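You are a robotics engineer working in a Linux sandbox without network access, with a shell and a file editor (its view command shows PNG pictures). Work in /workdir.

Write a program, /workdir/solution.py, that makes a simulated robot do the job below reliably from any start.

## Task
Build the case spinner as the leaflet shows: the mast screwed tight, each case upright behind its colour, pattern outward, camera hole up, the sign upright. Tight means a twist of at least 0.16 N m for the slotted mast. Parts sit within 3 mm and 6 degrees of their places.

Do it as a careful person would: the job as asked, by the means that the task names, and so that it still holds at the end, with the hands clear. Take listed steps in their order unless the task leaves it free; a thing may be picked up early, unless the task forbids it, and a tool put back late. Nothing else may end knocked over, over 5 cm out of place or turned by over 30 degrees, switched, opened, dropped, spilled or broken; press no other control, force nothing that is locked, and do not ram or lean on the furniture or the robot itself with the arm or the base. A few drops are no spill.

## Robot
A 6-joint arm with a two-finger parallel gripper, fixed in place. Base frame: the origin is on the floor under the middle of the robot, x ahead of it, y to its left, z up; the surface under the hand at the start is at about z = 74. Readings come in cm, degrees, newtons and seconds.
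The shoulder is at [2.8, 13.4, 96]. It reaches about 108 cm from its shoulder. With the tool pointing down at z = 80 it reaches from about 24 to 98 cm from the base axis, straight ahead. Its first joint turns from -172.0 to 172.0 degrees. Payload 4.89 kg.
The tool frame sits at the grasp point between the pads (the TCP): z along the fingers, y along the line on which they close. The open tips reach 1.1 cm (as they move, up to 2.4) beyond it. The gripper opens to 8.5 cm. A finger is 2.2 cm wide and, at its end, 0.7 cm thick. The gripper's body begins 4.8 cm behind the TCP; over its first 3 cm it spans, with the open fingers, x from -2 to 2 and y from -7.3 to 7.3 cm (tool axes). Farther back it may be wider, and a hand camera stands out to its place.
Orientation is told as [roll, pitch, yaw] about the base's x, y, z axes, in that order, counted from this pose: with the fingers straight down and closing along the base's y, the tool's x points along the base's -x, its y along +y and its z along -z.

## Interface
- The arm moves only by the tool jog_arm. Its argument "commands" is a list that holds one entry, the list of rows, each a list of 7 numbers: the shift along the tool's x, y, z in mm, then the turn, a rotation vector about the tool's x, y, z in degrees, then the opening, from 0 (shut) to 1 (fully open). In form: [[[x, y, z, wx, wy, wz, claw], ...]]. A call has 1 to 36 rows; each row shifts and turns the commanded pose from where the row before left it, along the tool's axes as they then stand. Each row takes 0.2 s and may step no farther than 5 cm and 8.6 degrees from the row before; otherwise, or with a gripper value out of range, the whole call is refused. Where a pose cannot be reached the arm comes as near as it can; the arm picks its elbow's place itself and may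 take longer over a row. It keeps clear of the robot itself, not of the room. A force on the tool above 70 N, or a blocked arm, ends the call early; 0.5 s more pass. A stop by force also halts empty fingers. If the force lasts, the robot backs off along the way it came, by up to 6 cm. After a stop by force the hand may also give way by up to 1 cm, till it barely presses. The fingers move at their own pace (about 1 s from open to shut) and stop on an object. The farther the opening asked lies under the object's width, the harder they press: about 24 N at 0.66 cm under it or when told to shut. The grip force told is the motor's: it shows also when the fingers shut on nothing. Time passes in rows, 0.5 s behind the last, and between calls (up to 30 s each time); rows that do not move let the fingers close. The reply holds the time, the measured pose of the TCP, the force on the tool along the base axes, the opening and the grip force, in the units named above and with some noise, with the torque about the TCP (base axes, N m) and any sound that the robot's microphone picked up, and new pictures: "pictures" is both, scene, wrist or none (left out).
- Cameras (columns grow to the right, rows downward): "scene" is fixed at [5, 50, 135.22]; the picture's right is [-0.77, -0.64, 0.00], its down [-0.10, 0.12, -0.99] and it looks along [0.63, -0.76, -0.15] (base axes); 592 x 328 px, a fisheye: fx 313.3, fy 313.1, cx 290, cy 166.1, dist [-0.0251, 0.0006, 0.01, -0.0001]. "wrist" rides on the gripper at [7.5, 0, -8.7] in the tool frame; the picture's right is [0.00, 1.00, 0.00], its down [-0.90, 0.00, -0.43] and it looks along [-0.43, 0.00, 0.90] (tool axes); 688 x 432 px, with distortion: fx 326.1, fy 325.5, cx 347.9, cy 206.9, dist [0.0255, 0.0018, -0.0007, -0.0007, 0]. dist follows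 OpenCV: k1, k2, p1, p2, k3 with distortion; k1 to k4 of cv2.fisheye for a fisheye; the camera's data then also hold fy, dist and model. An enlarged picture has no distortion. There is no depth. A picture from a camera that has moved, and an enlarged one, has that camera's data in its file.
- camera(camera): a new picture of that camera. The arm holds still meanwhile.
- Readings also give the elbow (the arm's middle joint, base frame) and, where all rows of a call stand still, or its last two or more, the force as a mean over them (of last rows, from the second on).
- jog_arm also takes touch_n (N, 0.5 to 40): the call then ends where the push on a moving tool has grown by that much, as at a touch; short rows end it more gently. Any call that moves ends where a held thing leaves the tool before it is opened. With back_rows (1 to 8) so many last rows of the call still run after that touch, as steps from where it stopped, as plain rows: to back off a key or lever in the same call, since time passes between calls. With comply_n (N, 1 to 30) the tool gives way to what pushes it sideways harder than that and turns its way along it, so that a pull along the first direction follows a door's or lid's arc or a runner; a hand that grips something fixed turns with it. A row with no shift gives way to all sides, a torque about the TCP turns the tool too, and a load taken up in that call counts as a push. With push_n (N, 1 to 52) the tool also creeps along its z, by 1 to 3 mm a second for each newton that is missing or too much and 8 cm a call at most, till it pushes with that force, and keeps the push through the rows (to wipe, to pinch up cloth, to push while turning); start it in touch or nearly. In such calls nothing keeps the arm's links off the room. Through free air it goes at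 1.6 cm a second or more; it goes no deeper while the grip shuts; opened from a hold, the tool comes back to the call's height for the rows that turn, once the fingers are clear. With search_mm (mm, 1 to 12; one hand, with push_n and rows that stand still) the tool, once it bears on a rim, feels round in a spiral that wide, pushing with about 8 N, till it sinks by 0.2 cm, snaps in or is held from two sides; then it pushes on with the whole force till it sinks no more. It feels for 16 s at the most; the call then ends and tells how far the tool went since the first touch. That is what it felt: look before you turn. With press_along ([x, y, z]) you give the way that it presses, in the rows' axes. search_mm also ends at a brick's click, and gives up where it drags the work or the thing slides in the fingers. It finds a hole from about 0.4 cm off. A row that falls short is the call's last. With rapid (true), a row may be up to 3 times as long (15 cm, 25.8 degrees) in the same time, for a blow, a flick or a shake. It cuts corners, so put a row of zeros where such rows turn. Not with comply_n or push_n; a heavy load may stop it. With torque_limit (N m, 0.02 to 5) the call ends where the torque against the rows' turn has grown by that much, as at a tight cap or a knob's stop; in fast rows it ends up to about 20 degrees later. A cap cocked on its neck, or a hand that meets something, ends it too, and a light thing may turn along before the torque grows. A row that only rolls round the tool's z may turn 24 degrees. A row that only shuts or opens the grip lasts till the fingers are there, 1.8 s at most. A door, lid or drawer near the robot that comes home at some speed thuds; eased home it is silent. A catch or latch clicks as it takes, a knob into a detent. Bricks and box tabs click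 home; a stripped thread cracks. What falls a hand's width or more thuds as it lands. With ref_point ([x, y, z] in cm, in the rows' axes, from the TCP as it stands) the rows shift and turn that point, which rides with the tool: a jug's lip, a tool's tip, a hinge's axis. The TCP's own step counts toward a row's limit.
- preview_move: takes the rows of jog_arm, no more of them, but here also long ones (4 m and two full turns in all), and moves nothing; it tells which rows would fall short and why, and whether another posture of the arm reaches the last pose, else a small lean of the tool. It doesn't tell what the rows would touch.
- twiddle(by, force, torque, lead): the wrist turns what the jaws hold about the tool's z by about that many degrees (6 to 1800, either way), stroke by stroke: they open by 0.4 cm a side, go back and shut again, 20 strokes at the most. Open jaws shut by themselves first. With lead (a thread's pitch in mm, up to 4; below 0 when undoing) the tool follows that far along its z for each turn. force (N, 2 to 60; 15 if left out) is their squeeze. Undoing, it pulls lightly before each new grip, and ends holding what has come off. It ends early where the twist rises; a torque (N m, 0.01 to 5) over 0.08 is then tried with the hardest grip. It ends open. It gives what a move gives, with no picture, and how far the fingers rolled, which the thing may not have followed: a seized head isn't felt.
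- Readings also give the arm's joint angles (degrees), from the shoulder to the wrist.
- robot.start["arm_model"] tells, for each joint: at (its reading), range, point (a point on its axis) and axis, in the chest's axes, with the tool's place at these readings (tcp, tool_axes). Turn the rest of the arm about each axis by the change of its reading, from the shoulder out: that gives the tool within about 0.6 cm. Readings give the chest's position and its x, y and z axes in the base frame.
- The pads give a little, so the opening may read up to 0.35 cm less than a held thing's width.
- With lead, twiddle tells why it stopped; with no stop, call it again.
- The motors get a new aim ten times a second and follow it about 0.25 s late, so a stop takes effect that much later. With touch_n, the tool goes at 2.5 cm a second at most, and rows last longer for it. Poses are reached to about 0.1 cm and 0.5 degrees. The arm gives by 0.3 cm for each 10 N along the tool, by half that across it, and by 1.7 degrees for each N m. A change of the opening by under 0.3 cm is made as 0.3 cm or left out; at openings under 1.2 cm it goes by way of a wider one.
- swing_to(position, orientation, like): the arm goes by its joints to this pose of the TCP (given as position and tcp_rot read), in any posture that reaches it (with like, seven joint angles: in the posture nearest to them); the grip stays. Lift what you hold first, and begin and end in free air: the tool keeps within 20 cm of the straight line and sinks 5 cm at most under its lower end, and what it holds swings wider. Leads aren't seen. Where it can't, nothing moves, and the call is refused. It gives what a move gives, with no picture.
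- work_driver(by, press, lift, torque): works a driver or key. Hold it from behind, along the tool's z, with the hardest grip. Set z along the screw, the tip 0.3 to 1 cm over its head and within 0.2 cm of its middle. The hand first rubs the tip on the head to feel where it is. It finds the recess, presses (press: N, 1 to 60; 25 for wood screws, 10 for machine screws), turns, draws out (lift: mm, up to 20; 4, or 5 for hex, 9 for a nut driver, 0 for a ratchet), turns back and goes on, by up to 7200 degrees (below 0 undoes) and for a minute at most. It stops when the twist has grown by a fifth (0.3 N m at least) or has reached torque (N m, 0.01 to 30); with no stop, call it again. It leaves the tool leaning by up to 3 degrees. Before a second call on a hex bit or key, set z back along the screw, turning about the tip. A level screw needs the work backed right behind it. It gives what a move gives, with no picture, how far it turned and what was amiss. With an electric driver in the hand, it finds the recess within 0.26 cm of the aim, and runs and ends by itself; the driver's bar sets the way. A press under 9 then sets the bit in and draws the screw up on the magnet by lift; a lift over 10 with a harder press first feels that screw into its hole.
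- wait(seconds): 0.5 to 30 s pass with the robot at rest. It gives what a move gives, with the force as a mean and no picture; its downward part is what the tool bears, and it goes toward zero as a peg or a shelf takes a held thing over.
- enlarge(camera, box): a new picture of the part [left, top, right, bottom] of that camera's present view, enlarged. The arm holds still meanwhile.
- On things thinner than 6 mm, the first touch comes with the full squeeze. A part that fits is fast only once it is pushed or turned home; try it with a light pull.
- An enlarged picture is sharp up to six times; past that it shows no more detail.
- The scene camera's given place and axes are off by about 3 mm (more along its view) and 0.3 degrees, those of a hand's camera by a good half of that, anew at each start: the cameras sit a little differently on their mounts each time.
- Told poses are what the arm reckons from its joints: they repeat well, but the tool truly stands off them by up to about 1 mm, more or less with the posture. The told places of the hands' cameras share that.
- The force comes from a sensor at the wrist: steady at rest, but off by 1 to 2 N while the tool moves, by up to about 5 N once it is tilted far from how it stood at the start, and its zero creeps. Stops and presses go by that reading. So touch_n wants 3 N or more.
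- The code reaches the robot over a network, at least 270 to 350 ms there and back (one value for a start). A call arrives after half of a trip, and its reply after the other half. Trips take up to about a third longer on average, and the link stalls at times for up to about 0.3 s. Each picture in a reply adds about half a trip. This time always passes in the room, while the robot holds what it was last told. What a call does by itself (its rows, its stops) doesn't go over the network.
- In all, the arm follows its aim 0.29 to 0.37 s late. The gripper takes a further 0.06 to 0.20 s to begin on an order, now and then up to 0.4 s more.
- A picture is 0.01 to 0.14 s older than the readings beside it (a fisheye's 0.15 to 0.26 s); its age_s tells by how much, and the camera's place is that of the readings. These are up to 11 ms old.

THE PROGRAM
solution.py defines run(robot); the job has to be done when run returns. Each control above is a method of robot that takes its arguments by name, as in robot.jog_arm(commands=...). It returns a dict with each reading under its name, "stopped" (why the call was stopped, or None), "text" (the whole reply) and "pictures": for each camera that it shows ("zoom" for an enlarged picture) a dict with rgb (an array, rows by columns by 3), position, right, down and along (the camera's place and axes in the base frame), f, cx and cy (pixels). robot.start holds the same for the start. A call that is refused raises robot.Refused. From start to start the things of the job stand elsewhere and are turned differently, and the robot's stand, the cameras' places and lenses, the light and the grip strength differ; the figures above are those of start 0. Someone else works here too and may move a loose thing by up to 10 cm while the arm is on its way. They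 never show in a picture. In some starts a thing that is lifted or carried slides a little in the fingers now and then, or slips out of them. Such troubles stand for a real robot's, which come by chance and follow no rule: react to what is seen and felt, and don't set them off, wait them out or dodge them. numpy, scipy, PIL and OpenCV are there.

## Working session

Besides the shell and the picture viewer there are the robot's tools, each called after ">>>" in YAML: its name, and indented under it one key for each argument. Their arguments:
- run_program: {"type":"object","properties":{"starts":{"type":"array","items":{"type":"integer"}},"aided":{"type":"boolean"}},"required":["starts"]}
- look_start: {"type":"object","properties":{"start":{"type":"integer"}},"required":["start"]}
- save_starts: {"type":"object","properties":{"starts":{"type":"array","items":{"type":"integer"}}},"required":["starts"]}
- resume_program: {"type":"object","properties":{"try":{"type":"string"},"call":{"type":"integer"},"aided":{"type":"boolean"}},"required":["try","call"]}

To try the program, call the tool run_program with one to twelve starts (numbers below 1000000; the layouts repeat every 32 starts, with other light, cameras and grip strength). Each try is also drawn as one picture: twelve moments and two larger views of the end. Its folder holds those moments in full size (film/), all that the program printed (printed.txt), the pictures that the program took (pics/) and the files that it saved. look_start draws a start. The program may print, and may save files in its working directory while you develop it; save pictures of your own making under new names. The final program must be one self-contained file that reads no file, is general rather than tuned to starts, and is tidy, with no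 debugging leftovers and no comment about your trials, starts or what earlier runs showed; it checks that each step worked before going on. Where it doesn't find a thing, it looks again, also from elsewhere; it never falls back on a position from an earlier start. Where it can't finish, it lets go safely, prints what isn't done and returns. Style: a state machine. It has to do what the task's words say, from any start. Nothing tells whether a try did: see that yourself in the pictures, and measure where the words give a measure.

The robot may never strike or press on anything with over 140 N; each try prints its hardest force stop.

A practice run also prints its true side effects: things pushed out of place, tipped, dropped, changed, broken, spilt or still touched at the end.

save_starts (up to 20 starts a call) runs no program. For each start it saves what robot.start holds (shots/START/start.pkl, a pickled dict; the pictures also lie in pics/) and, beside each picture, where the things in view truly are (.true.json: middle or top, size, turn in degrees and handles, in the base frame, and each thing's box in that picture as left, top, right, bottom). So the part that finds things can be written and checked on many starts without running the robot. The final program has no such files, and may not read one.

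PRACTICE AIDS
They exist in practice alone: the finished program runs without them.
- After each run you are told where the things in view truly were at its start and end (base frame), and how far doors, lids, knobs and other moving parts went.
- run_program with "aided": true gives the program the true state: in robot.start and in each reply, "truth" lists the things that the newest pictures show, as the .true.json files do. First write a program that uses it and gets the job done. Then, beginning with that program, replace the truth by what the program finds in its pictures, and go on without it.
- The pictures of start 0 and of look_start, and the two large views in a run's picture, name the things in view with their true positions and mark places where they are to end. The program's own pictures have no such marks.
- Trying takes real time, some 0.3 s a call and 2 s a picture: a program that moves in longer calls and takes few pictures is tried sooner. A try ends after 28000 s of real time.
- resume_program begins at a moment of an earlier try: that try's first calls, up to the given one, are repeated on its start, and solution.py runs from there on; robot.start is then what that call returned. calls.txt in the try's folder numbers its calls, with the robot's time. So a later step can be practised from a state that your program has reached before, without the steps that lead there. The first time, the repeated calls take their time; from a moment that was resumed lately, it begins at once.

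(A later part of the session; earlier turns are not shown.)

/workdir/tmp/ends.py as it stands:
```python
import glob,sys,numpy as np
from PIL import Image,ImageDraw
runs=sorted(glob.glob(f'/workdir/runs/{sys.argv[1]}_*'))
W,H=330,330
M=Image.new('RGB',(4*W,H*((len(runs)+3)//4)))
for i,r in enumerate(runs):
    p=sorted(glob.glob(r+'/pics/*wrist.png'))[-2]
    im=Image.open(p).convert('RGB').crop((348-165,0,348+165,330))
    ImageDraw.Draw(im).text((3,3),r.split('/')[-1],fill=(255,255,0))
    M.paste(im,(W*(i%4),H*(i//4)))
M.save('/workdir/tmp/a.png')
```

>>> run_program:
  starts: [492,495,496,498,500,501,502,506,507,511,515,521]

```text
start 492: the program ran to its end; ended at 972 s after 358 calls; force stops 0; side effects: none; picture: runs/039_start492/film.png
truly, at the start (base frame, cm): wide bearing ring middle [52.4, 13.2, 75.2], turned -112.0 degrees; small collar middle [61.0, 30.0, 75.2], turned -90.0 degrees; case holder middle [50.0, 24.8, 77.8], turned 91.0 degrees; orange flower case middle [75.8, 36.5, 82.3], turned -90.0 degrees; case holder middle [46.0, -8.8, 77.0], turned 88.0 degrees; green star case middle [75.8, -15.5, 82.3], turned -90.0 degrees; case holder middle [45.6, 8.6, 77.0], turned -89.0 degrees; blue dragon case middle [75.8, 48.5, 82.3], turned -90.0 degrees; case holder middle [61.1, -14.8, 77.8], turned 5.0 degrees; pink dotted case middle [75.8, -3.5, 82.3], turned -90.0 degrees; spinner disc middle [60.0, 44.5, 76.1], turned -70.0 degrees; shop sign middle [68.0, -11.5, 77.8], turned -90.0 degrees; slotted mast middle [68.0, 2.5, 82.7], turned -90.0 degrees; spinner foot middle [64.5, 16.5, 78.4], turned -90.0 degrees; spinner work mat middle [64.5, 16.5, 75.6], turned -90.0 degrees
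truly, at the end (base frame, cm): small collar middle [64.5, 16.5, 79.9], turned -142.0 degrees; case holder middle [70.3, 16.5, 80.3], turned 89.0 degrees; orange flower case middle [58.4, 16.7, 85.8], turned -91.0 degrees; case holder middle [58.7, 16.6, 80.3], turned -91.0 degrees; green star case middle [64.4, 10.4, 85.8], turned 0.0 degrees; case holder middle [64.6, 22.3, 80.3], turned 179.0 degrees; blue dragon case middle [70.6, 16.6, 85.8], turned 89.0 degrees; case holder middle [64.4, 10.7, 80.3], turned 0.0 degrees; pink dotted case middle [64.7, 22.7, 85.8], turned 179.0 degrees; spinner disc middle [64.5, 16.5, 78.2], turned -91.0 degrees; shop sign middle [64.5, 16.5, 97.7], turned -82.0 degrees; slotted mast middle [64.5, 16.5, 88.4], turned -82.0 degrees; spinner work mat middle [64.5, 16.5, 75.6], turned -90.0 degrees; leaflet middle [94.0, 16.5, 87.3], turned -90.0 degrees; black dummy phone middle [92.3, 21.1, 143.5], turned -92.0 degrees; white dummy phone middle [92.3, 29.7, 143.5], turned -87.0 degrees
Done: the ring on the post
Done: the disc on the post
Done: the collar on the post
Done: the mast on the post
Done: the holder behind green
Done: the holder behind pink
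Done: the holder behind orange
Done: the holder behind blue
Done: the green case in its holder
Done: the pink case in its holder
Done: the blue case in its holder
Done: the orange case in its holder
Done: the sign in the slot
The case spinner is built.

start 495: the program ran to its end; ended at 996 s after 383 calls; force stops 0; side effects: none; picture: runs/039_start495/film.png
truly, at the start (base frame, cm): wide bearing ring middle [61.5, 16.2, 75.2], turned 72.0 degrees; small collar middle [71.0, 20.0, 75.2], turned -90.0 degrees; case holder middle [66.3, -12.9, 77.8], turned -84.0 degrees; orange flower case middle [85.8, 26.5, 82.3], turned -90.0 degrees; case holder middle [54.3, -30.3, 74.9], turned -94.0 degrees; green star case middle [85.8, -25.5, 82.3], turned -90.0 degrees; case holder middle [72.2, -14.7, 77.8], turned 105.0 degrees; blue dragon case middle [85.8, 38.5, 82.3], turned -90.0 degrees; case holder middle [70.0, -25.5, 77.8], turned -90.0 degrees; pink dotted case middle [85.8, -13.5, 82.3], turned -90.0 degrees; spinner disc middle [68.5, 37.4, 76.1], turned 112.0 degrees; shop sign middle [78.0, -21.5, 77.8], turned -90.0 degrees; slotted mast middle [78.0, -7.5, 82.7], turned -90.0 degrees
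truly, at the end (base frame, cm): small collar middle [74.5, 6.5, 79.9], turned -61.0 degrees; case holder middle [74.5, 0.7, 80.3], turned 0.0 degrees; orange flower case middle [80.6, 6.4, 85.8], turned 89.0 degrees; case holder middle [68.7, 6.6, 80.3], turned -91.0 degrees; green star case middle [74.7, 12.7, 85.8], turned 179.0 degrees; case holder middle [80.3, 6.4, 80.3], turned 89.0 degrees; blue dragon case middle [68.4, 6.7, 85.8], turned -91.0 degrees; case holder middle [74.6, 12.3, 80.3], turned 179.0 degrees; pink dotted case middle [74.5, 0.4, 85.8], turned 0.0 degrees; spinner disc middle [74.5, 6.5, 78.2], turned 89.0 degrees; shop sign middle [74.5, 6.5, 97.7], turned -82.0 degrees; slotted mast middle [74.5, 6.5, 88.4], turned -82.0 degrees; spinner work mat middle [74.5, 6.5, 75.6], turned -90.0 degrees; leaflet middle [108.5, 11.1, 87.3], turned -90.0 degrees; black dummy phone middle [102.3, 11.1, 143.5], turned -92.0 degrees; white dummy phone middle [102.3, 19.7, 143.5], turned -87.0 degrees
Done: the ring on the post
Done: the disc on the post
Done: the collar on the post
Done: the mast on the post
Done: the holder behind pink
Done: the holder behind green
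Done: the holder behind orange
Done: the holder behind blue
Done: the pink case in its holder
Done: the orange case in its holder
Done: the green case in its holder
Done: the blue case in its holder
Done: the sign in the slot
The case spinner is built.

start 496: the program ran to its end; ended at 1110 s after 411 calls; force stops 0; side effects: none; picture: runs/039_start496/film.png
truly, at the start (base frame, cm): wide bearing ring middle [67.0, 21.7, 75.2], turned -57.0 degrees; small collar middle [76.0, 23.8, 75.2], turned -179.0 degrees; case holder middle [76.6, -9.3, 77.8], turned -75.0 degrees; orange flower case middle [90.8, 31.5, 82.3], turned -90.0 degrees; case holder middle [69.2, -26.5, 77.8], turned -127.0 degrees; green star case middle [90.8, -20.5, 82.3], turned -90.0 degrees; case holder middle [64.3, -0.6, 77.8], turned 0.0 degrees; blue dragon case middle [90.8, 43.5, 82.3], turned -90.0 degrees; case holder middle [75.0, -20.5, 77.8], turned -90.0 degrees; pink dotted case middle [90.8, -8.5, 82.3], turned -90.0 degrees; spinner disc middle [75.0, 39.5, 76.1], turned -70.0 degrees; shop sign middle [83.0, -16.5, 77.8], turned -90.0 degrees; slotted mast middle [83.0, -2.5, 82.7], turned -90.0 degrees; spinner foot middle [79.5, 11.5, 78.4], turned -90.0 degrees
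truly, at the end (base frame, cm): small collar middle [79.5, 11.6, 79.9], turned -157.0 degrees; case holder middle [73.7, 11.8, 80.3], turned -92.0 degrees; orange flower case middle [73.4, 11.8, 85.8], turned -92.0 degrees; case holder middle [79.7, 17.3, 80.3], turned 178.0 degrees; green star case middle [79.3, 5.4, 85.8], turned -2.0 degrees; case holder middle [79.3, 5.7, 80.3], turned -2.0 degrees; blue dragon case middle [85.7, 11.4, 85.8], turned 88.0 degrees; case holder middle [85.3, 11.4, 80.3], turned 88.0 degrees; pink dotted case middle [79.6, 17.7, 85.8], turned 178.0 degrees; spinner disc middle [79.5, 11.6, 78.2], turned -92.0 degrees; shop sign middle [79.5, 11.4, 97.7], turned -82.0 degrees; slotted mast middle [79.5, 11.5, 88.4], turned -82.0 degrees; spinner work mat middle [79.5, 11.5, 75.6], turned -90.0 degrees; leaflet middle [109.0, 11.5, 87.3], turned -90.0 degrees; black dummy phone middle [107.3, 16.1, 143.5], turned -92.0 degrees; white dummy phone middle [107.3, 24.7, 143.5], turned -87.0 degrees
Done: the ring on the post
Done: the disc on the post
Done: the collar on the post
Done: the mast on the post
Done: the holder behind green
Done: the holder behind pink
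Done: the holder behind orange
Done: the holder behind blue
Done: the green case in its holder
Done: the pink case in its holder
Done: the orange case in its holder
Done: the blue case in its holder
Trouble in state CARRY: the sign slipped out of the fingers
Done: the sign in the slot
The case spinner is built.

start 498: the program ran to its end; ended at 1000 s after 366 calls; force stops 0; side effects: none; picture: runs/039_start498/film.png
truly, at the start (base frame, cm): wide bearing ring middle [55.2, 8.1, 75.2], turned 90.0 degrees; small collar middle [66.0, 15.0, 75.2], turned -90.0 degrees; case holder middle [62.8, -12.2, 77.8], turned 134.0 degrees; orange flower case middle [80.8, 21.5, 82.3], turned -90.0 degrees; case holder middle [50.0, -6.4, 77.0], turned 97.0 degrees; green star case middle [80.8, -30.5, 82.3], turned -90.0 degrees; case holder middle [55.1, -29.9, 77.8], turned -149.0 degrees; blue dragon case middle [80.8, 33.5, 82.3], turned -90.0 degrees; case holder middle [67.3, -24.4, 77.8], turned -86.0 degrees; pink dotted case middle [80.8, -18.5, 82.3], turned -90.0 degrees; spinner disc middle [65.0, 29.5, 76.1], turned -70.0 degrees; shop sign middle [73.0, -26.5, 77.8], turned -90.0 degrees; slotted mast middle [73.0, -12.5, 82.7], turned -90.0 degrees; spinner foot middle [69.5, 1.5, 78.4], turned -90.0 degrees; spinner work mat middle [69.5, 1.5, 75.6], turned -90.0 degrees
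truly, at the end (base frame, cm): small collar middle [69.6, 1.5, 79.9], turned -59.0 degrees; case holder middle [69.3, 7.3, 80.3], turned -178.0 degrees; orange flower case middle [63.4, 1.1, 85.8], turned -88.0 degrees; case holder middle [75.3, 1.7, 80.3], turned 92.0 degrees; green star case middle [69.8, -4.6, 85.8], turned 2.0 degrees; case holder middle [63.8, 1.2, 80.3], turned -88.0 degrees; blue dragon case middle [75.7, 1.7, 85.8], turned 92.0 degrees; case holder middle [69.8, -4.3, 80.3], turned 2.0 degrees; pink dotted case middle [69.3, 7.6, 85.8], turned -178.0 degrees; spinner disc middle [69.5, 1.5, 78.2], turned -88.0 degrees; shop sign middle [69.5, 1.4, 97.7], turned -81.0 degrees; slotted mast middle [69.5, 1.5, 88.4], turned -81.0 degrees; spinner work mat middle [69.5, 1.5, 75.6], turned -90.0 degrees; leaflet middle [102.6, 4.2, 87.3], turned -91.0 degrees; black dummy phone middle [97.3, 6.1, 143.5], turned -92.0 degrees
Done: the ring on the post
Done: the disc on the post
Done: the collar on the post
Done: the mast on the post
Done: the holder behind pink
Done: the holder behind green
Done: the holder behind blue
Done: the holder behind orange
Done: the green case in its holder
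Done: the pink case in its holder
Done: the blue case in its holder
Done: the orange case in its holder
Done: the sign in the slot
The case spinner is built.

start 500: the program ran to its end; ended at 1184 s after 425 calls; force stops 0; side effects: none; picture: runs/039_start500/film.png
truly, at the start (base frame, cm): wide bearing ring middle [66.1, 17.9, 75.2], turned 152.0 degrees; small collar middle [80.0, 28.3, 75.2], turned 38.0 degrees; case holder middle [76.4, 2.5, 77.8], turned -112.0 degrees; orange flower case middle [90.8, 36.5, 82.3], turned -90.0 degrees; case holder middle [70.0, -13.7, 77.8], turned -81.0 degrees; green star case middle [90.8, -15.5, 82.3], turned -90.0 degrees; case holder middle [65.1, -20.9, 77.8], turned -87.0 degrees; blue dragon case middle [90.8, 48.5, 82.3], turned -90.0 degrees; case holder middle [76.8, -14.2, 77.8], turned -96.0 degrees; pink dotted case middle [90.8, -3.5, 82.3], turned -90.0 degrees; spinner disc middle [75.0, 44.5, 76.1], turned -70.0 degrees; shop sign middle [83.0, -11.5, 77.8], turned -90.0 degrees; slotted mast middle [83.0, 2.5, 82.7], turned -90.0 degrees; spinner foot middle [79.5, 16.5, 78.4], turned -90.0 degrees; spinner work mat middle [79.5, 16.5, 75.6], turned -90.0 degrees
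truly, at the end (base frame, cm): small collar middle [79.5, 16.5, 79.9], turned -22.0 degrees; case holder middle [73.8, 16.6, 80.3], turned -91.0 degrees; orange flower case middle [73.4, 16.5, 85.8], turned -91.0 degrees; case holder middle [79.4, 10.6, 80.3], turned -1.0 degrees; green star case middle [79.5, 10.3, 85.8], turned -1.0 degrees; case holder middle [85.3, 16.4, 80.3], turned 89.0 degrees; blue dragon case middle [85.6, 16.3, 85.8], turned 89.0 degrees; case holder middle [79.6, 22.3, 80.3], turned 179.0 degrees; pink dotted case middle [79.6, 22.6, 85.8], turned 179.0 degrees; spinner disc middle [79.5, 16.5, 78.2], turned -91.0 degrees; shop sign middle [79.5, 16.6, 97.7], turned -83.0 degrees; slotted mast middle [79.5, 16.5, 88.4], turned -83.0 degrees; spinner work mat middle [79.5, 16.5, 75.6], turned -90.0 degrees; leaflet middle [109.0, 16.5, 87.3], turned -90.0 degrees
Done: the ring on the post
Done: the disc on the post
Done: the collar on the post
Done: the mast on the post
Done: the holder behind green
Done: the holder behind pink
Done: the holder behind orange
Done: the holder behind blue
Done: the green case in its holder
Done: the pink case in its holder
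Done: the orange case in its holder
Done: the blue case in its holder
Done: the sign in the slot
The case spinner is built.

start 501: the program ran to its end; ended at 1076 s after 401 calls; force stops 0; side effects: none; picture: runs/039_start501/film.png
truly, at the start (base frame, cm): wide bearing ring middle [51.9, 24.6, 75.2], turned 30.0 degrees; small collar middle [61.0, 30.0, 75.2], turned -90.0 degrees; case holder middle [53.0, 1.3, 77.8], turned -27.0 degrees; orange flower case middle [75.8, 36.5, 82.3], turned -90.0 degrees; case holder middle [49.5, -15.6, 77.8], turned -65.0 degrees; green star case middle [75.8, -15.5, 82.3], turned -90.0 degrees; case holder middle [60.7, -6.6, 77.8], turned -22.0 degrees; blue dragon case middle [75.8, 48.5, 82.3], turned -90.0 degrees; case holder middle [60.6, -18.3, 77.8], turned -11.0 degrees; pink dotted case middle [75.8, -3.5, 82.3], turned -90.0 degrees; spinner disc middle [60.0, 44.5, 76.1], turned -70.0 degrees; shop sign middle [68.0, -11.5, 77.8], turned -90.0 degrees; slotted mast middle [67.3, 4.5, 76.2], turned 30.0 degrees
truly, at the end (base frame, cm): small collar middle [64.5, 16.5, 79.9], turned -117.0 degrees; case holder middle [64.2, 10.7, 80.3], turned -2.0 degrees; orange flower case middle [58.4, 16.9, 85.8], turned -93.0 degrees; case holder middle [64.8, 22.2, 80.3], turned 177.0 degrees; green star case middle [64.2, 10.4, 85.8], turned -2.0 degrees; case holder middle [58.7, 16.8, 80.3], turned -93.0 degrees; blue dragon case middle [70.6, 16.1, 85.8], turned 87.0 degrees; case holder middle [70.3, 16.2, 80.3], turned 87.0 degrees; pink dotted case middle [64.9, 22.6, 85.8], turned 177.0 degrees; spinner disc middle [64.5, 16.5, 78.2], turned -93.0 degrees; shop sign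 middle [64.5, 16.6, 97.7], turned -40.0 degrees; slotted mast middle [64.5, 16.5, 88.4], turned -40.0 degrees; spinner work mat middle [64.5, 16.5, 75.6], turned -90.0 degrees; leaflet middle [94.0, 16.5, 87.3], turned -90.0 degrees; black dummy phone middle [92.3, 21.1, 143.5], turned -92.0 degrees; white dummy phone middle [92.3, 29.7, 143.5], turned -87.0 degrees
Done: the ring on the post
Done: the disc on the post
Trouble in state TAKE: the collar slipped out of the fingers
Done: the collar on the post
Done: the mast on the post
Done: the holder behind green
Done: the holder behind orange
Done: the holder behind blue
Done: the holder behind pink
Done: the green case in its holder
Done: the pink case in its holder
Done: the orange case in its holder
Done: the blue case in its holder
Done: the sign in the slot
The case spinner is built.

start 502: the program ran to its end; ended at 980 s after 362 calls; force stops 0; side effects: none; picture: runs/039_start502/film.png
truly, at the start (base frame, cm): wide bearing ring middle [50.1, 24.3, 75.2], turned 60.0 degrees; small collar middle [61.0, 35.0, 75.2], turned -90.0 degrees; case holder middle [50.4, 5.4, 77.8], turned 77.0 degrees; orange flower case middle [75.8, 41.5, 82.3], turned -90.0 degrees; case holder middle [45.9, -9.0, 77.0], turned -66.0 degrees; green star case middle [75.8, -10.5, 82.3], turned -90.0 degrees; case holder middle [59.1, 0.8, 77.8], turned 90.0 degrees; blue dragon case middle [75.8, 53.5, 82.3], turned -90.0 degrees; case holder middle [62.6, -11.1, 77.8], turned -86.0 degrees; pink dotted case middle [75.8, 1.5, 82.3], turned -90.0 degrees; spinner disc middle [53.5, 50.4, 76.1], turned 83.0 degrees; shop sign middle [68.0, -6.5, 77.8], turned -90.0 degrees; slotted mast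 middle [68.0, 7.5, 82.7], turned -90.0 degrees; spinner foot middle [64.5, 21.5, 78.4], turned -90.0 degrees; spinner work mat middle [64.5, 21.5, 75.6], turned -90.0 degrees
truly, at the end (base frame, cm): small collar middle [64.5, 21.5, 79.9], turned -120.0 degrees; case holder middle [61.6, 16.5, 80.3], turned -30.0 degrees; orange flower case middle [69.7, 18.3, 85.8], turned 60.0 degrees; case holder middle [59.6, 24.4, 80.3], turned -121.0 degrees; green star case middle [67.6, 26.8, 85.8], turned 150.0 degrees; case holder middle [67.5, 26.5, 80.3], turned 150.0 degrees; blue dragon case middle [59.3, 24.7, 85.8], turned -121.0 degrees; case holder middle [69.5, 18.5, 80.3], turned 60.0 degrees; pink dotted case middle [61.5, 16.2, 85.8], turned -30.0 degrees; spinner disc middle [64.5, 21.5, 78.2], turned 59.0 degrees; shop sign middle [64.5, 21.6, 97.7], turned 96.0 degrees; slotted mast middle [64.5, 21.5, 88.4], turned -84.0 degrees; spinner work mat middle [64.5, 21.5, 75.6], turned -90.0 degrees; leaflet middle [94.0, 21.5, 87.3], turned -90.0 degrees; small pink argyle case middle [92.3, 16.9, 143.4], turned -92.0 degrees
Done: the ring on the post
Done: the disc on the post
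Done: the collar on the post
Done: the mast on the post
Done: the holder behind green
Done: the holder behind pink
Done: the holder behind orange
Done: the holder behind blue
Done: the pink case in its holder
Done: the blue case in its holder
Done: the green case in its holder
Done: the orange case in its holder
Done: the sign in the slot
The case spinner is built.

start 506: the program ran to its end; ended at 1022 s after 377 calls; force stops 0; side effects: none; picture: runs/039_start506/film.png
truly, at the start (base frame, cm): wide bearing ring middle [53.5, 30.0, 75.2], turned -90.0 degrees; small collar middle [61.0, 30.0, 75.2], turned -90.0 degrees; case holder middle [49.6, 18.4, 77.8], turned -163.0 degrees; orange flower case middle [75.8, 36.5, 82.3], turned -90.0 degrees; case holder middle [58.2, -7.2, 77.8], turned 178.0 degrees; green star case middle [75.8, -15.5, 82.3], turned -90.0 degrees; case holder middle [46.7, 0.8, 77.0], turned -97.0 degrees; blue dragon case middle [75.8, 48.5, 82.3], turned -90.0 degrees; case holder middle [60.0, -15.5, 77.8], turned -90.0 degrees; pink dotted case middle [75.8, -3.5, 82.3], turned -90.0 degrees; spinner disc middle [60.0, 44.5, 76.1], turned -70.0 degrees; shop sign middle [68.0, -11.5, 77.8], turned -90.0 degrees; slotted mast middle [68.1, 0.4, 76.2], turned -45.0 degrees; spinner foot middle [64.5, 16.5, 78.4], turned -90.0 degrees; spinner work mat middle [64.5, 16.5, 75.6], turned -90.0 degrees
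truly, at the end (base frame, cm): small collar middle [64.4, 16.5, 79.9], turned -63.0 degrees; case holder middle [58.6, 16.7, 80.3], turned -93.0 degrees; orange flower case middle [58.3, 16.8, 85.8], turned -93.0 degrees; case holder middle [64.6, 22.2, 80.3], turned 177.0 degrees; green star case middle [64.2, 10.3, 85.8], turned -2.0 degrees; case holder middle [70.2, 16.2, 80.3], turned 87.0 degrees; blue dragon case middle [70.5, 16.2, 85.8], turned 87.0 degrees; case holder middle [64.1, 10.6, 80.3], turned -2.0 degrees; pink dotted case middle [64.7, 22.6, 85.8], turned 177.0 degrees; spinner disc middle [64.4, 16.5, 78.2], turned -92.0 degrees; shop sign middle [64.3, 16.4, 97.7], turned 27.0 degrees; slotted mast middle [64.4, 16.5, 88.4], turned 27.0 degrees; spinner work mat middle [64.5, 16.5, 75.6], turned -90.0 degrees; small pink argyle case middle [92.3, 11.9, 143.4], turned -92.0 degrees
Done: the ring on the post
Done: the disc on the post
Done: the collar on the post
Done: the mast on the post
Done: the holder behind pink
Done: the holder behind green
Done: the holder behind orange
Done: the holder behind blue
Done: the green case in its holder
Done: the pink case in its holder
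Done: the orange case in its holder
Done: the blue case in its holder
Done: the sign in the slot
The case spinner is built.

start 507: the program ran to its end; ended at 1071 s after 398 calls; force stops 0; side effects: none; picture: runs/039_start507/film.png
truly, at the start (base frame, cm): wide bearing ring middle [50.4, 21.7, 75.2], turned 60.0 degrees; small collar middle [57.2, 27.9, 75.2], turned -40.0 degrees; case holder middle [45.0, 5.9, 74.9], turned 90.0 degrees; orange flower case middle [75.8, 36.5, 82.3], turned -90.0 degrees; case holder middle [57.2, 0.6, 77.8], turned 143.0 degrees; green star case middle [75.8, -15.5, 82.3], turned -90.0 degrees; case holder middle [45.8, -9.8, 74.9], turned 89.0 degrees; blue dragon case middle [75.8, 48.5, 82.3], turned -90.0 degrees; case holder middle [63.3, -18.4, 77.8], turned -74.0 degrees; pink dotted case middle [75.8, -3.5, 82.3], turned -90.0 degrees; spinner disc middle [56.9, 45.3, 76.1], turned -169.0 degrees; shop sign middle [68.0, -11.5, 77.8], turned -90.0 degrees; slotted mast middle [68.0, 2.5, 82.7], turned -90.0 degrees; spinner foot middle [64.5, 16.5, 78.4], turned -90.0 degrees; spinner work mat middle [64.5, 16.5, 75.6], turned -90.0 degrees
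truly, at the end (base frame, cm): small collar middle [64.3, 16.6, 79.9], turned -13.0 degrees; case holder middle [69.2, 13.4, 80.3], turned 58.0 degrees; orange flower case middle [67.6, 21.7, 85.8], turned 147.0 degrees; case holder middle [67.4, 21.4, 80.3], turned 147.0 degrees; green star case middle [59.2, 19.8, 85.8], turned -123.0 degrees; case holder middle [59.5, 19.7, 80.3], turned -123.0 degrees; blue dragon case middle [61.1, 11.3, 85.8], turned -33.0 degrees; case holder middle [61.2, 11.7, 80.3], turned -33.0 degrees; pink dotted case middle [69.5, 13.2, 85.8], turned 58.0 degrees; spinner disc middle [64.3, 16.5, 78.2], turned 147.0 degrees; shop sign middle [64.3, 16.5, 97.7], turned -85.0 degrees; slotted mast middle [64.3, 16.5, 88.4], turned -85.0 degrees; spinner work mat middle [64.5, 16.5, 75.6], turned -90.0 degrees; leaflet middle [94.0, 16.5, 87.3], turned -90.0 degrees; black dummy phone middle [92.3, 21.1, 143.5], turned -92.0 degrees; white dummy phone middle [92.3, 29.7, 143.5], turned -87.0 degrees
Done: the ring on the post
Done: the disc on the post
Done: the collar on the post
Done: the mast on the post
Done: the holder behind orange
Done: the holder behind blue
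Done: the holder behind pink
Done: the holder behind green
Done: the orange case in its holder
Done: the pink case in its holder
Done: the green case in its holder
Done: the blue case in its holder
Done: the sign in the slot
The case spinner is built.

start 511: the program ran to its end; ended at 975 s after 359 calls; force stops 0; side effects: none; picture: runs/039_start511/film.png
truly, at the start (base frame, cm): wide bearing ring middle [56.7, 23.0, 75.2], turned -148.0 degrees; small collar middle [64.4, 30.1, 75.2], turned -74.0 degrees; case holder middle [51.0, 13.5, 77.0], turned -90.0 degrees; orange flower case middle [80.8, 36.5, 82.3], turned -90.0 degrees; case holder middle [54.5, -13.2, 77.8], turned -75.0 degrees; green star case middle [80.8, -15.5, 82.3], turned -90.0 degrees; case holder middle [60.6, -15.6, 77.8], turned -74.0 degrees; blue dragon case middle [80.8, 48.5, 82.3], turned -90.0 degrees; case holder middle [69.8, -14.5, 77.8], turned -81.0 degrees; pink dotted case middle [80.8, -3.5, 82.3], turned -90.0 degrees; spinner disc middle [58.3, 47.2, 76.1], turned 165.0 degrees; shop sign middle [73.0, -11.5, 77.8], turned -90.0 degrees; slotted mast middle [73.0, 2.5, 82.7], turned -90.0 degrees
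truly, at the end (base frame, cm): small collar middle [69.5, 16.6, 79.9], turned -58.0 degrees; case holder middle [64.4, 19.3, 80.3], turned -118.0 degrees; orange flower case middle [72.4, 21.9, 85.8], turned 151.0 degrees; case holder middle [66.8, 11.5, 80.3], turned -28.0 degrees; green star case middle [64.1, 19.4, 85.8], turned -118.0 degrees; case holder middle [72.2, 21.7, 80.3], turned 151.0 degrees; blue dragon case middle [66.7, 11.1, 85.8], turned -28.0 degrees; case holder middle [74.6, 13.9, 80.3], turned 62.0 degrees; pink dotted case middle [74.9, 13.7, 85.8], turned 62.0 degrees; spinner disc middle [69.5, 16.6, 78.2], turned 152.0 degrees; shop sign middle [69.5, 16.5, 97.7], turned -82.0 degrees; slotted mast middle [69.5, 16.6, 88.4], turned -82.0 degrees; spinner work mat middle [69.5, 16.5, 75.6], turned -90.0 degrees; leaflet middle [103.3, 17.3, 87.3], turned -90.0 degrees; black dummy phone middle [97.3, 21.1, 143.5], turned -92.0 degrees; white dummy phone middle [97.3, 29.7, 143.5], turned -87.0 degrees
Done: the ring on the post
Done: the disc on the post
Done: the collar on the post
Done: the mast on the post
Done: the holder behind blue
Done: the holder behind orange
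Done: the holder behind green
Done: the holder behind pink
Done: the orange case in its holder
Done: the pink case in its holder
Done: the green case in its holder
Done: the blue case in its holder
Done: the sign in the slot
The case spinner is built.

start 515: the program ran to its end; ended at 1037 s after 402 calls; force stops 0; side effects: none; picture: runs/039_start515/film.png
truly, at the start (base frame, cm): wide bearing ring middle [50.7, 2.6, 75.2], turned 75.0 degrees; small collar middle [55.5, 24.9, 75.2], turned 58.0 degrees; case holder middle [47.0, -8.2, 77.0], turned -79.0 degrees; orange flower case middle [75.8, 31.5, 82.3], turned -90.0 degrees; case holder middle [53.0, -20.5, 77.8], turned -90.0 degrees; green star case middle [75.8, -20.5, 82.3], turned -90.0 degrees; case holder middle [45.4, -22.6, 77.0], turned 96.0 degrees; blue dragon case middle [75.8, 43.5, 82.3], turned -90.0 degrees; case holder middle [59.4, -21.5, 77.8], turned 41.0 degrees; pink dotted case middle [75.8, -8.5, 82.3], turned -90.0 degrees; spinner disc middle [57.9, 40.5, 76.1], turned 102.0 degrees; shop sign middle [68.0, -16.5, 77.8], turned -90.0 degrees; slotted mast middle [68.3, -3.9, 76.2], turned 112.0 degrees
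truly, at the end (base frame, cm): small collar middle [64.5, 11.5, 79.9], turned 59.0 degrees; case holder middle [69.5, 8.5, 80.3], turned 60.0 degrees; orange flower case middle [69.7, 8.3, 85.8], turned 60.0 degrees; case holder middle [61.6, 6.5, 80.3], turned -31.0 degrees; green star case middle [67.5, 16.8, 85.8], turned 149.0 degrees; case holder middle [67.4, 16.5, 80.3], turned 149.0 degrees; blue dragon case middle [59.3, 14.6, 85.8], turned -121.0 degrees; case holder middle [59.5, 14.4, 80.3], turned -121.0 degrees; pink dotted case middle [61.5, 6.2, 85.8], turned -31.0 degrees; spinner disc middle [64.5, 11.5, 78.2], turned 59.0 degrees; shop sign middle [64.5, 11.5, 97.7], turned -32.0 degrees; slotted mast middle [64.5, 11.5, 88.4], turned 148.0 degrees; spinner work mat middle [64.5, 11.5, 75.6], turned -90.0 degrees; leaflet middle [94.0, 11.5, 87.3], turned -90.0 degrees; black dummy phone middle [92.3, 16.1, 143.5], turned -92.0 degrees; white dummy phone middle [92.3, 24.7, 143.5], turned -87.0 degrees
Done: the ring on the post
Done: the disc on the post
Done: the collar on the post
Done: the mast on the post
Done: the holder behind pink
Done: the holder behind green
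Done: the holder behind orange
Done: the holder behind blue
Done: the pink case in its holder
Done: the blue case in its holder
Done: the green case in its holder
Done: the orange case in its holder
Done: the sign in the slot
The case spinner is built.

start 521: the program ran to its end; ended at 1175 s after 422 calls; force stops 0; side effects: none; picture: runs/039_start521/film.png
truly, at the start (base frame, cm): wide bearing ring middle [66.4, 14.5, 75.2], turned 175.0 degrees; small collar middle [80.0, 22.4, 75.2], turned 79.0 degrees; case holder middle [67.8, -17.4, 77.8], turned 125.0 degrees; orange flower case middle [90.8, 31.5, 82.3], turned -90.0 degrees; case holder middle [75.2, -7.5, 77.8], turned -4.0 degrees; green star case middle [90.8, -20.5, 82.3], turned -90.0 degrees; case holder middle [60.7, -16.4, 77.0], turned -90.0 degrees; blue dragon case middle [90.8, 43.5, 82.3], turned -90.0 degrees; case holder middle [78.0, -23.0, 77.8], turned -58.0 degrees; pink dotted case middle [90.8, -8.5, 82.3], turned -90.0 degrees; spinner disc middle [72.8, 41.0, 76.1], turned 55.0 degrees; shop sign middle [83.0, -16.5, 77.8], turned -90.0 degrees; slotted mast middle [83.0, -2.5, 82.7], turned -90.0 degrees
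truly, at the end (base frame, cm): small collar middle [79.5, 11.5, 79.9], turned -14.0 degrees; case holder middle [76.7, 16.5, 80.3], turned -152.0 degrees; orange flower case middle [82.6, 6.2, 85.8], turned 29.0 degrees; case holder middle [82.4, 6.4, 80.3], turned 29.0 degrees; green star case middle [84.8, 14.5, 85.8], turned 119.0 degrees; case holder middle [84.6, 14.3, 80.3], turned 119.0 degrees; blue dragon case middle [76.5, 16.8, 85.8], turned -152.0 degrees; case holder middle [74.5, 8.7, 80.3], turned -61.0 degrees; pink dotted case middle [74.2, 8.5, 85.8], turned -61.0 degrees; spinner disc middle [79.5, 11.5, 78.2], turned 29.0 degrees; shop sign middle [79.5, 11.5, 97.7], turned -87.0 degrees; slotted mast middle [79.5, 11.5, 88.4], turned -87.0 degrees; spinner work mat middle [79.5, 11.5, 75.6], turned -90.0 degrees; leaflet middle [109.0, 11.5, 87.3], turned -90.0 degrees; black dummy phone middle [107.3, 16.1, 143.5], turned -92.0 degrees; white dummy phone middle [107.3, 24.7, 143.5], turned -87.0 degrees
Done: the ring on the post
Done: the disc on the post
Done: the collar on the post
Done: the mast on the post
Done: the holder behind orange
Done: the holder behind pink
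Done: the holder behind blue
Done: the holder behind green
Done: the pink case in its holder
Done: the green case in its holder
Done: the blue case in its holder
Done: the orange case in its holder
Done: the sign in the slot
The case spinner is built.
```

```bash
cd /workdir; cmp solution.py tmp/solution_037.py && cmp solution.py runs/039_start521/solution.py && echo "solution.py is the tested file"; python tmp/ends.py 039; grep -h "Trouble\|No longer\|Not done" runs/037_*/printed.txt runs/039_*/printed.txt; echo; grep -nE "open\(|pickle|truth|inject|snap|debug|import os|import sys|sleep" solution.py | grep -v "is_open(" ; python -m pyflakes solution.py 2>&1 | head; echo; grep -n "#" solution.py | grep -v "# ---" | cut -c1-170
```

```text
solution.py is the tested file
Trouble in state CARRY: the ring slipped out of the fingers
Trouble in state CARRY: the holder slipped out of the fingers
Trouble in state CARRY: the disc slipped out of the fingers
Trouble in state CHECK: the holder behind green is not as it should be
Trouble in state LOWER: the blue case does not go into its place
Trouble in state TAKE: the holder slipped out of the fingers
Trouble in state CARRY: the sign slipped out of the fingers
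Trouble in state TAKE: the collar slipped out of the fingers

1851:    def reopen(self, step):
1857:                self.reopen(later)
2110:                    self.reopen(step)
python3.13: No module named pyflakes

32:# Geometry
147:# The parts. Each has its origin under its middle and z up as it is built in.
152:COLOURS = ('blue', 'pink', 'orange', 'green')   # round the disc, counter-clockwise from its x axis
161:CAMERA_HOLE = np.mgrid[0.9:1.6:4j, -0.5:-0.5:1j, 12.5:12.9:3j].reshape(3, -1).T   # the half that lies off a case's middle
162:SIGN_BAND = np.mgrid[-5:5:25j, 0:0:1j, 5.2:5.6:2j].reshape(3, -1).T                 # the pattern along the sign's top
165:# The attitudes in which a box may lean on something, the commonest first:
276:        self.base = None        # what it is built in on
277:        self.is_lost = False    # it is no longer where it was last seen
329:# The hand and the arm
523:# Seeing
526:# Hue range, and the chroma at which a pixel begins to count, both taken against the mat's colour.
742:        self.play = 0.17 * self.scale * (paints == 'gleam')     # a gleam's width varies
925:# What is known of the table
928:# How far a pose may be off, in shift and turn:
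930:LEVEL = (1.0, 1.0, 0.02, 0.1, 0.1, 10.0)        # standing flat on what is under it
931:IN_A_RACK = (1.0, 1.0, 0.02, 4.0, 0.1, 10.0)    # along its own axes
932:PROPPED = (0.4, 0.3, 0.02, 2.0, 0.1, 1.0)       # on edge between the fingers, along its own axes
936:AT_HAND = (0.3, 0.3, 0.03, 0.2, 0.2, 1.5)       # just seen from near by
937:GRIPPED = (0.15, 0.06, 0.04, 1.5, 0.5, 1.0)     # along the tool's axes
938:PINCHED = (0.3, 0.06, 0.3, 1.5, 1.0, 1.0)       # the same, for a part that was taken up as it had fallen
1124:# Planning
1130:SAG = 2.3       # how far a part may slide down in the fingers unseen
1132:PUSH_GAP = 0.9      # between the fingers and a part when a push begins
1133:SHUT_REACH = 2.36   # of the shut fingers' ends beyond the TCP
1142:        self.clings = width >= FULL_OPENING     # such a part stays in the open hand unless a rack strips it off
1255:        self.chosen, self.grasp = grasp, copy.copy(grasp)   # the second follows how the thing truly sits in the hand
1265:        self.failures = collections.Counter()   # of grasps
1555:# The job
1558:TWIST = 0.25            # N m, with a margin over the 0.16 that count as tight
1560:# Views of the table as (point seen, from the mat's middle; yaw; tilt; distance):
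1564:# Where a part is tried next if it does not go in:
1644:        self.step = None        # the step at hand; none while a part is only moved aside
1646:        self.way_out = None     # the free pose from which the hand went in close
1648:        self.is_in_doubt = False    # something went wrong since what is built was last looked over
1649:        self.strays = set()     # kinds of parts that had to be searched for, and may face any way since
1665:    # Means that the states share
1860:    # The states
1995:        if thing.as_taken is not thing.pose:    # a part that leans in its rack would jam there
2097:            self.world.move(foot, stand)    # as it was measured from right above, which is truer
```

View /workdir/tmp/a.png

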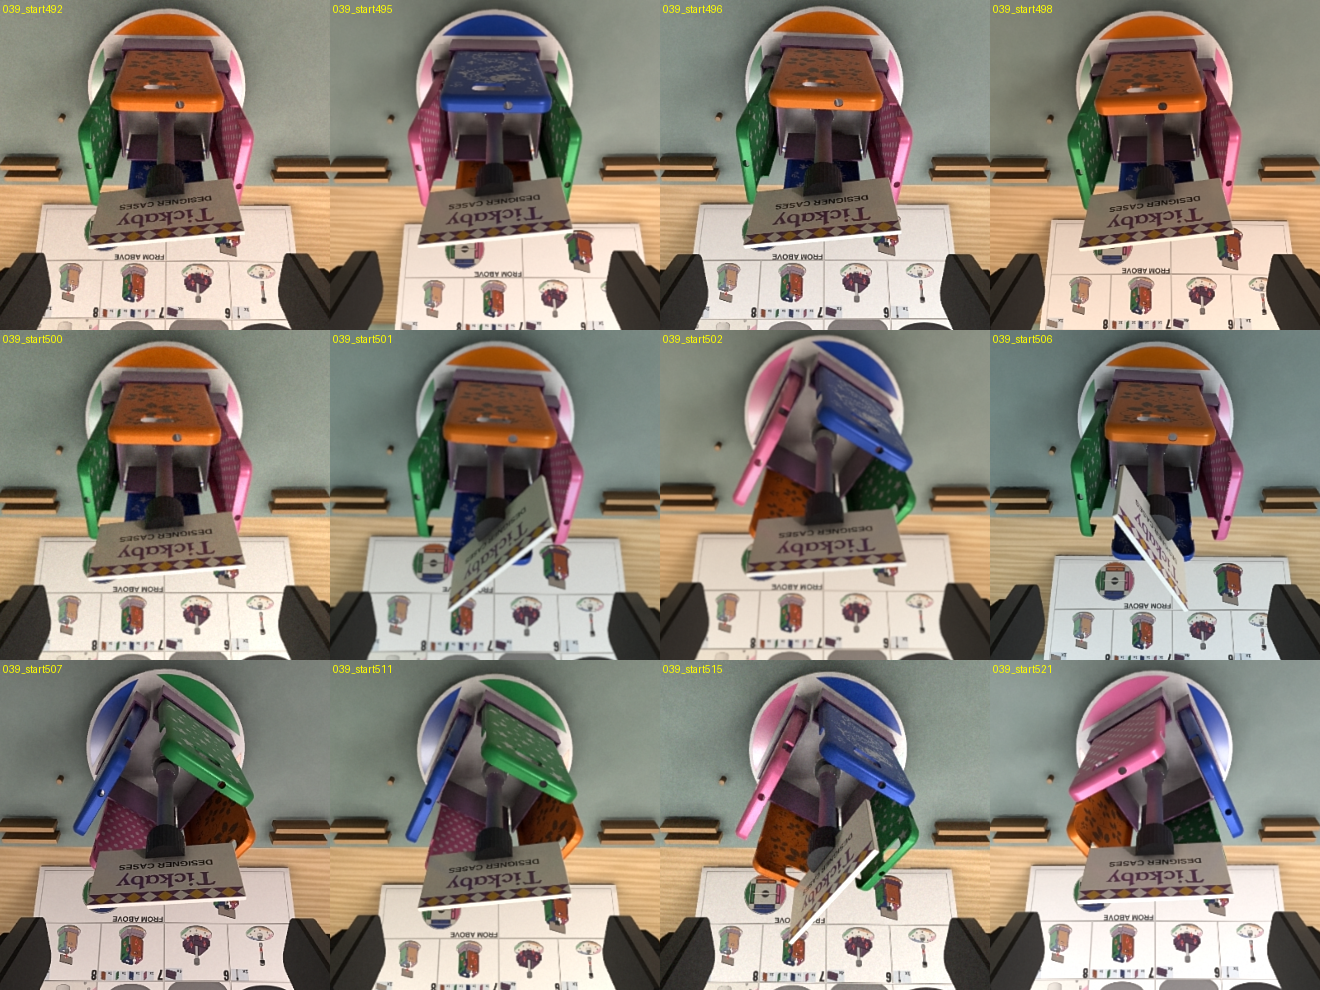

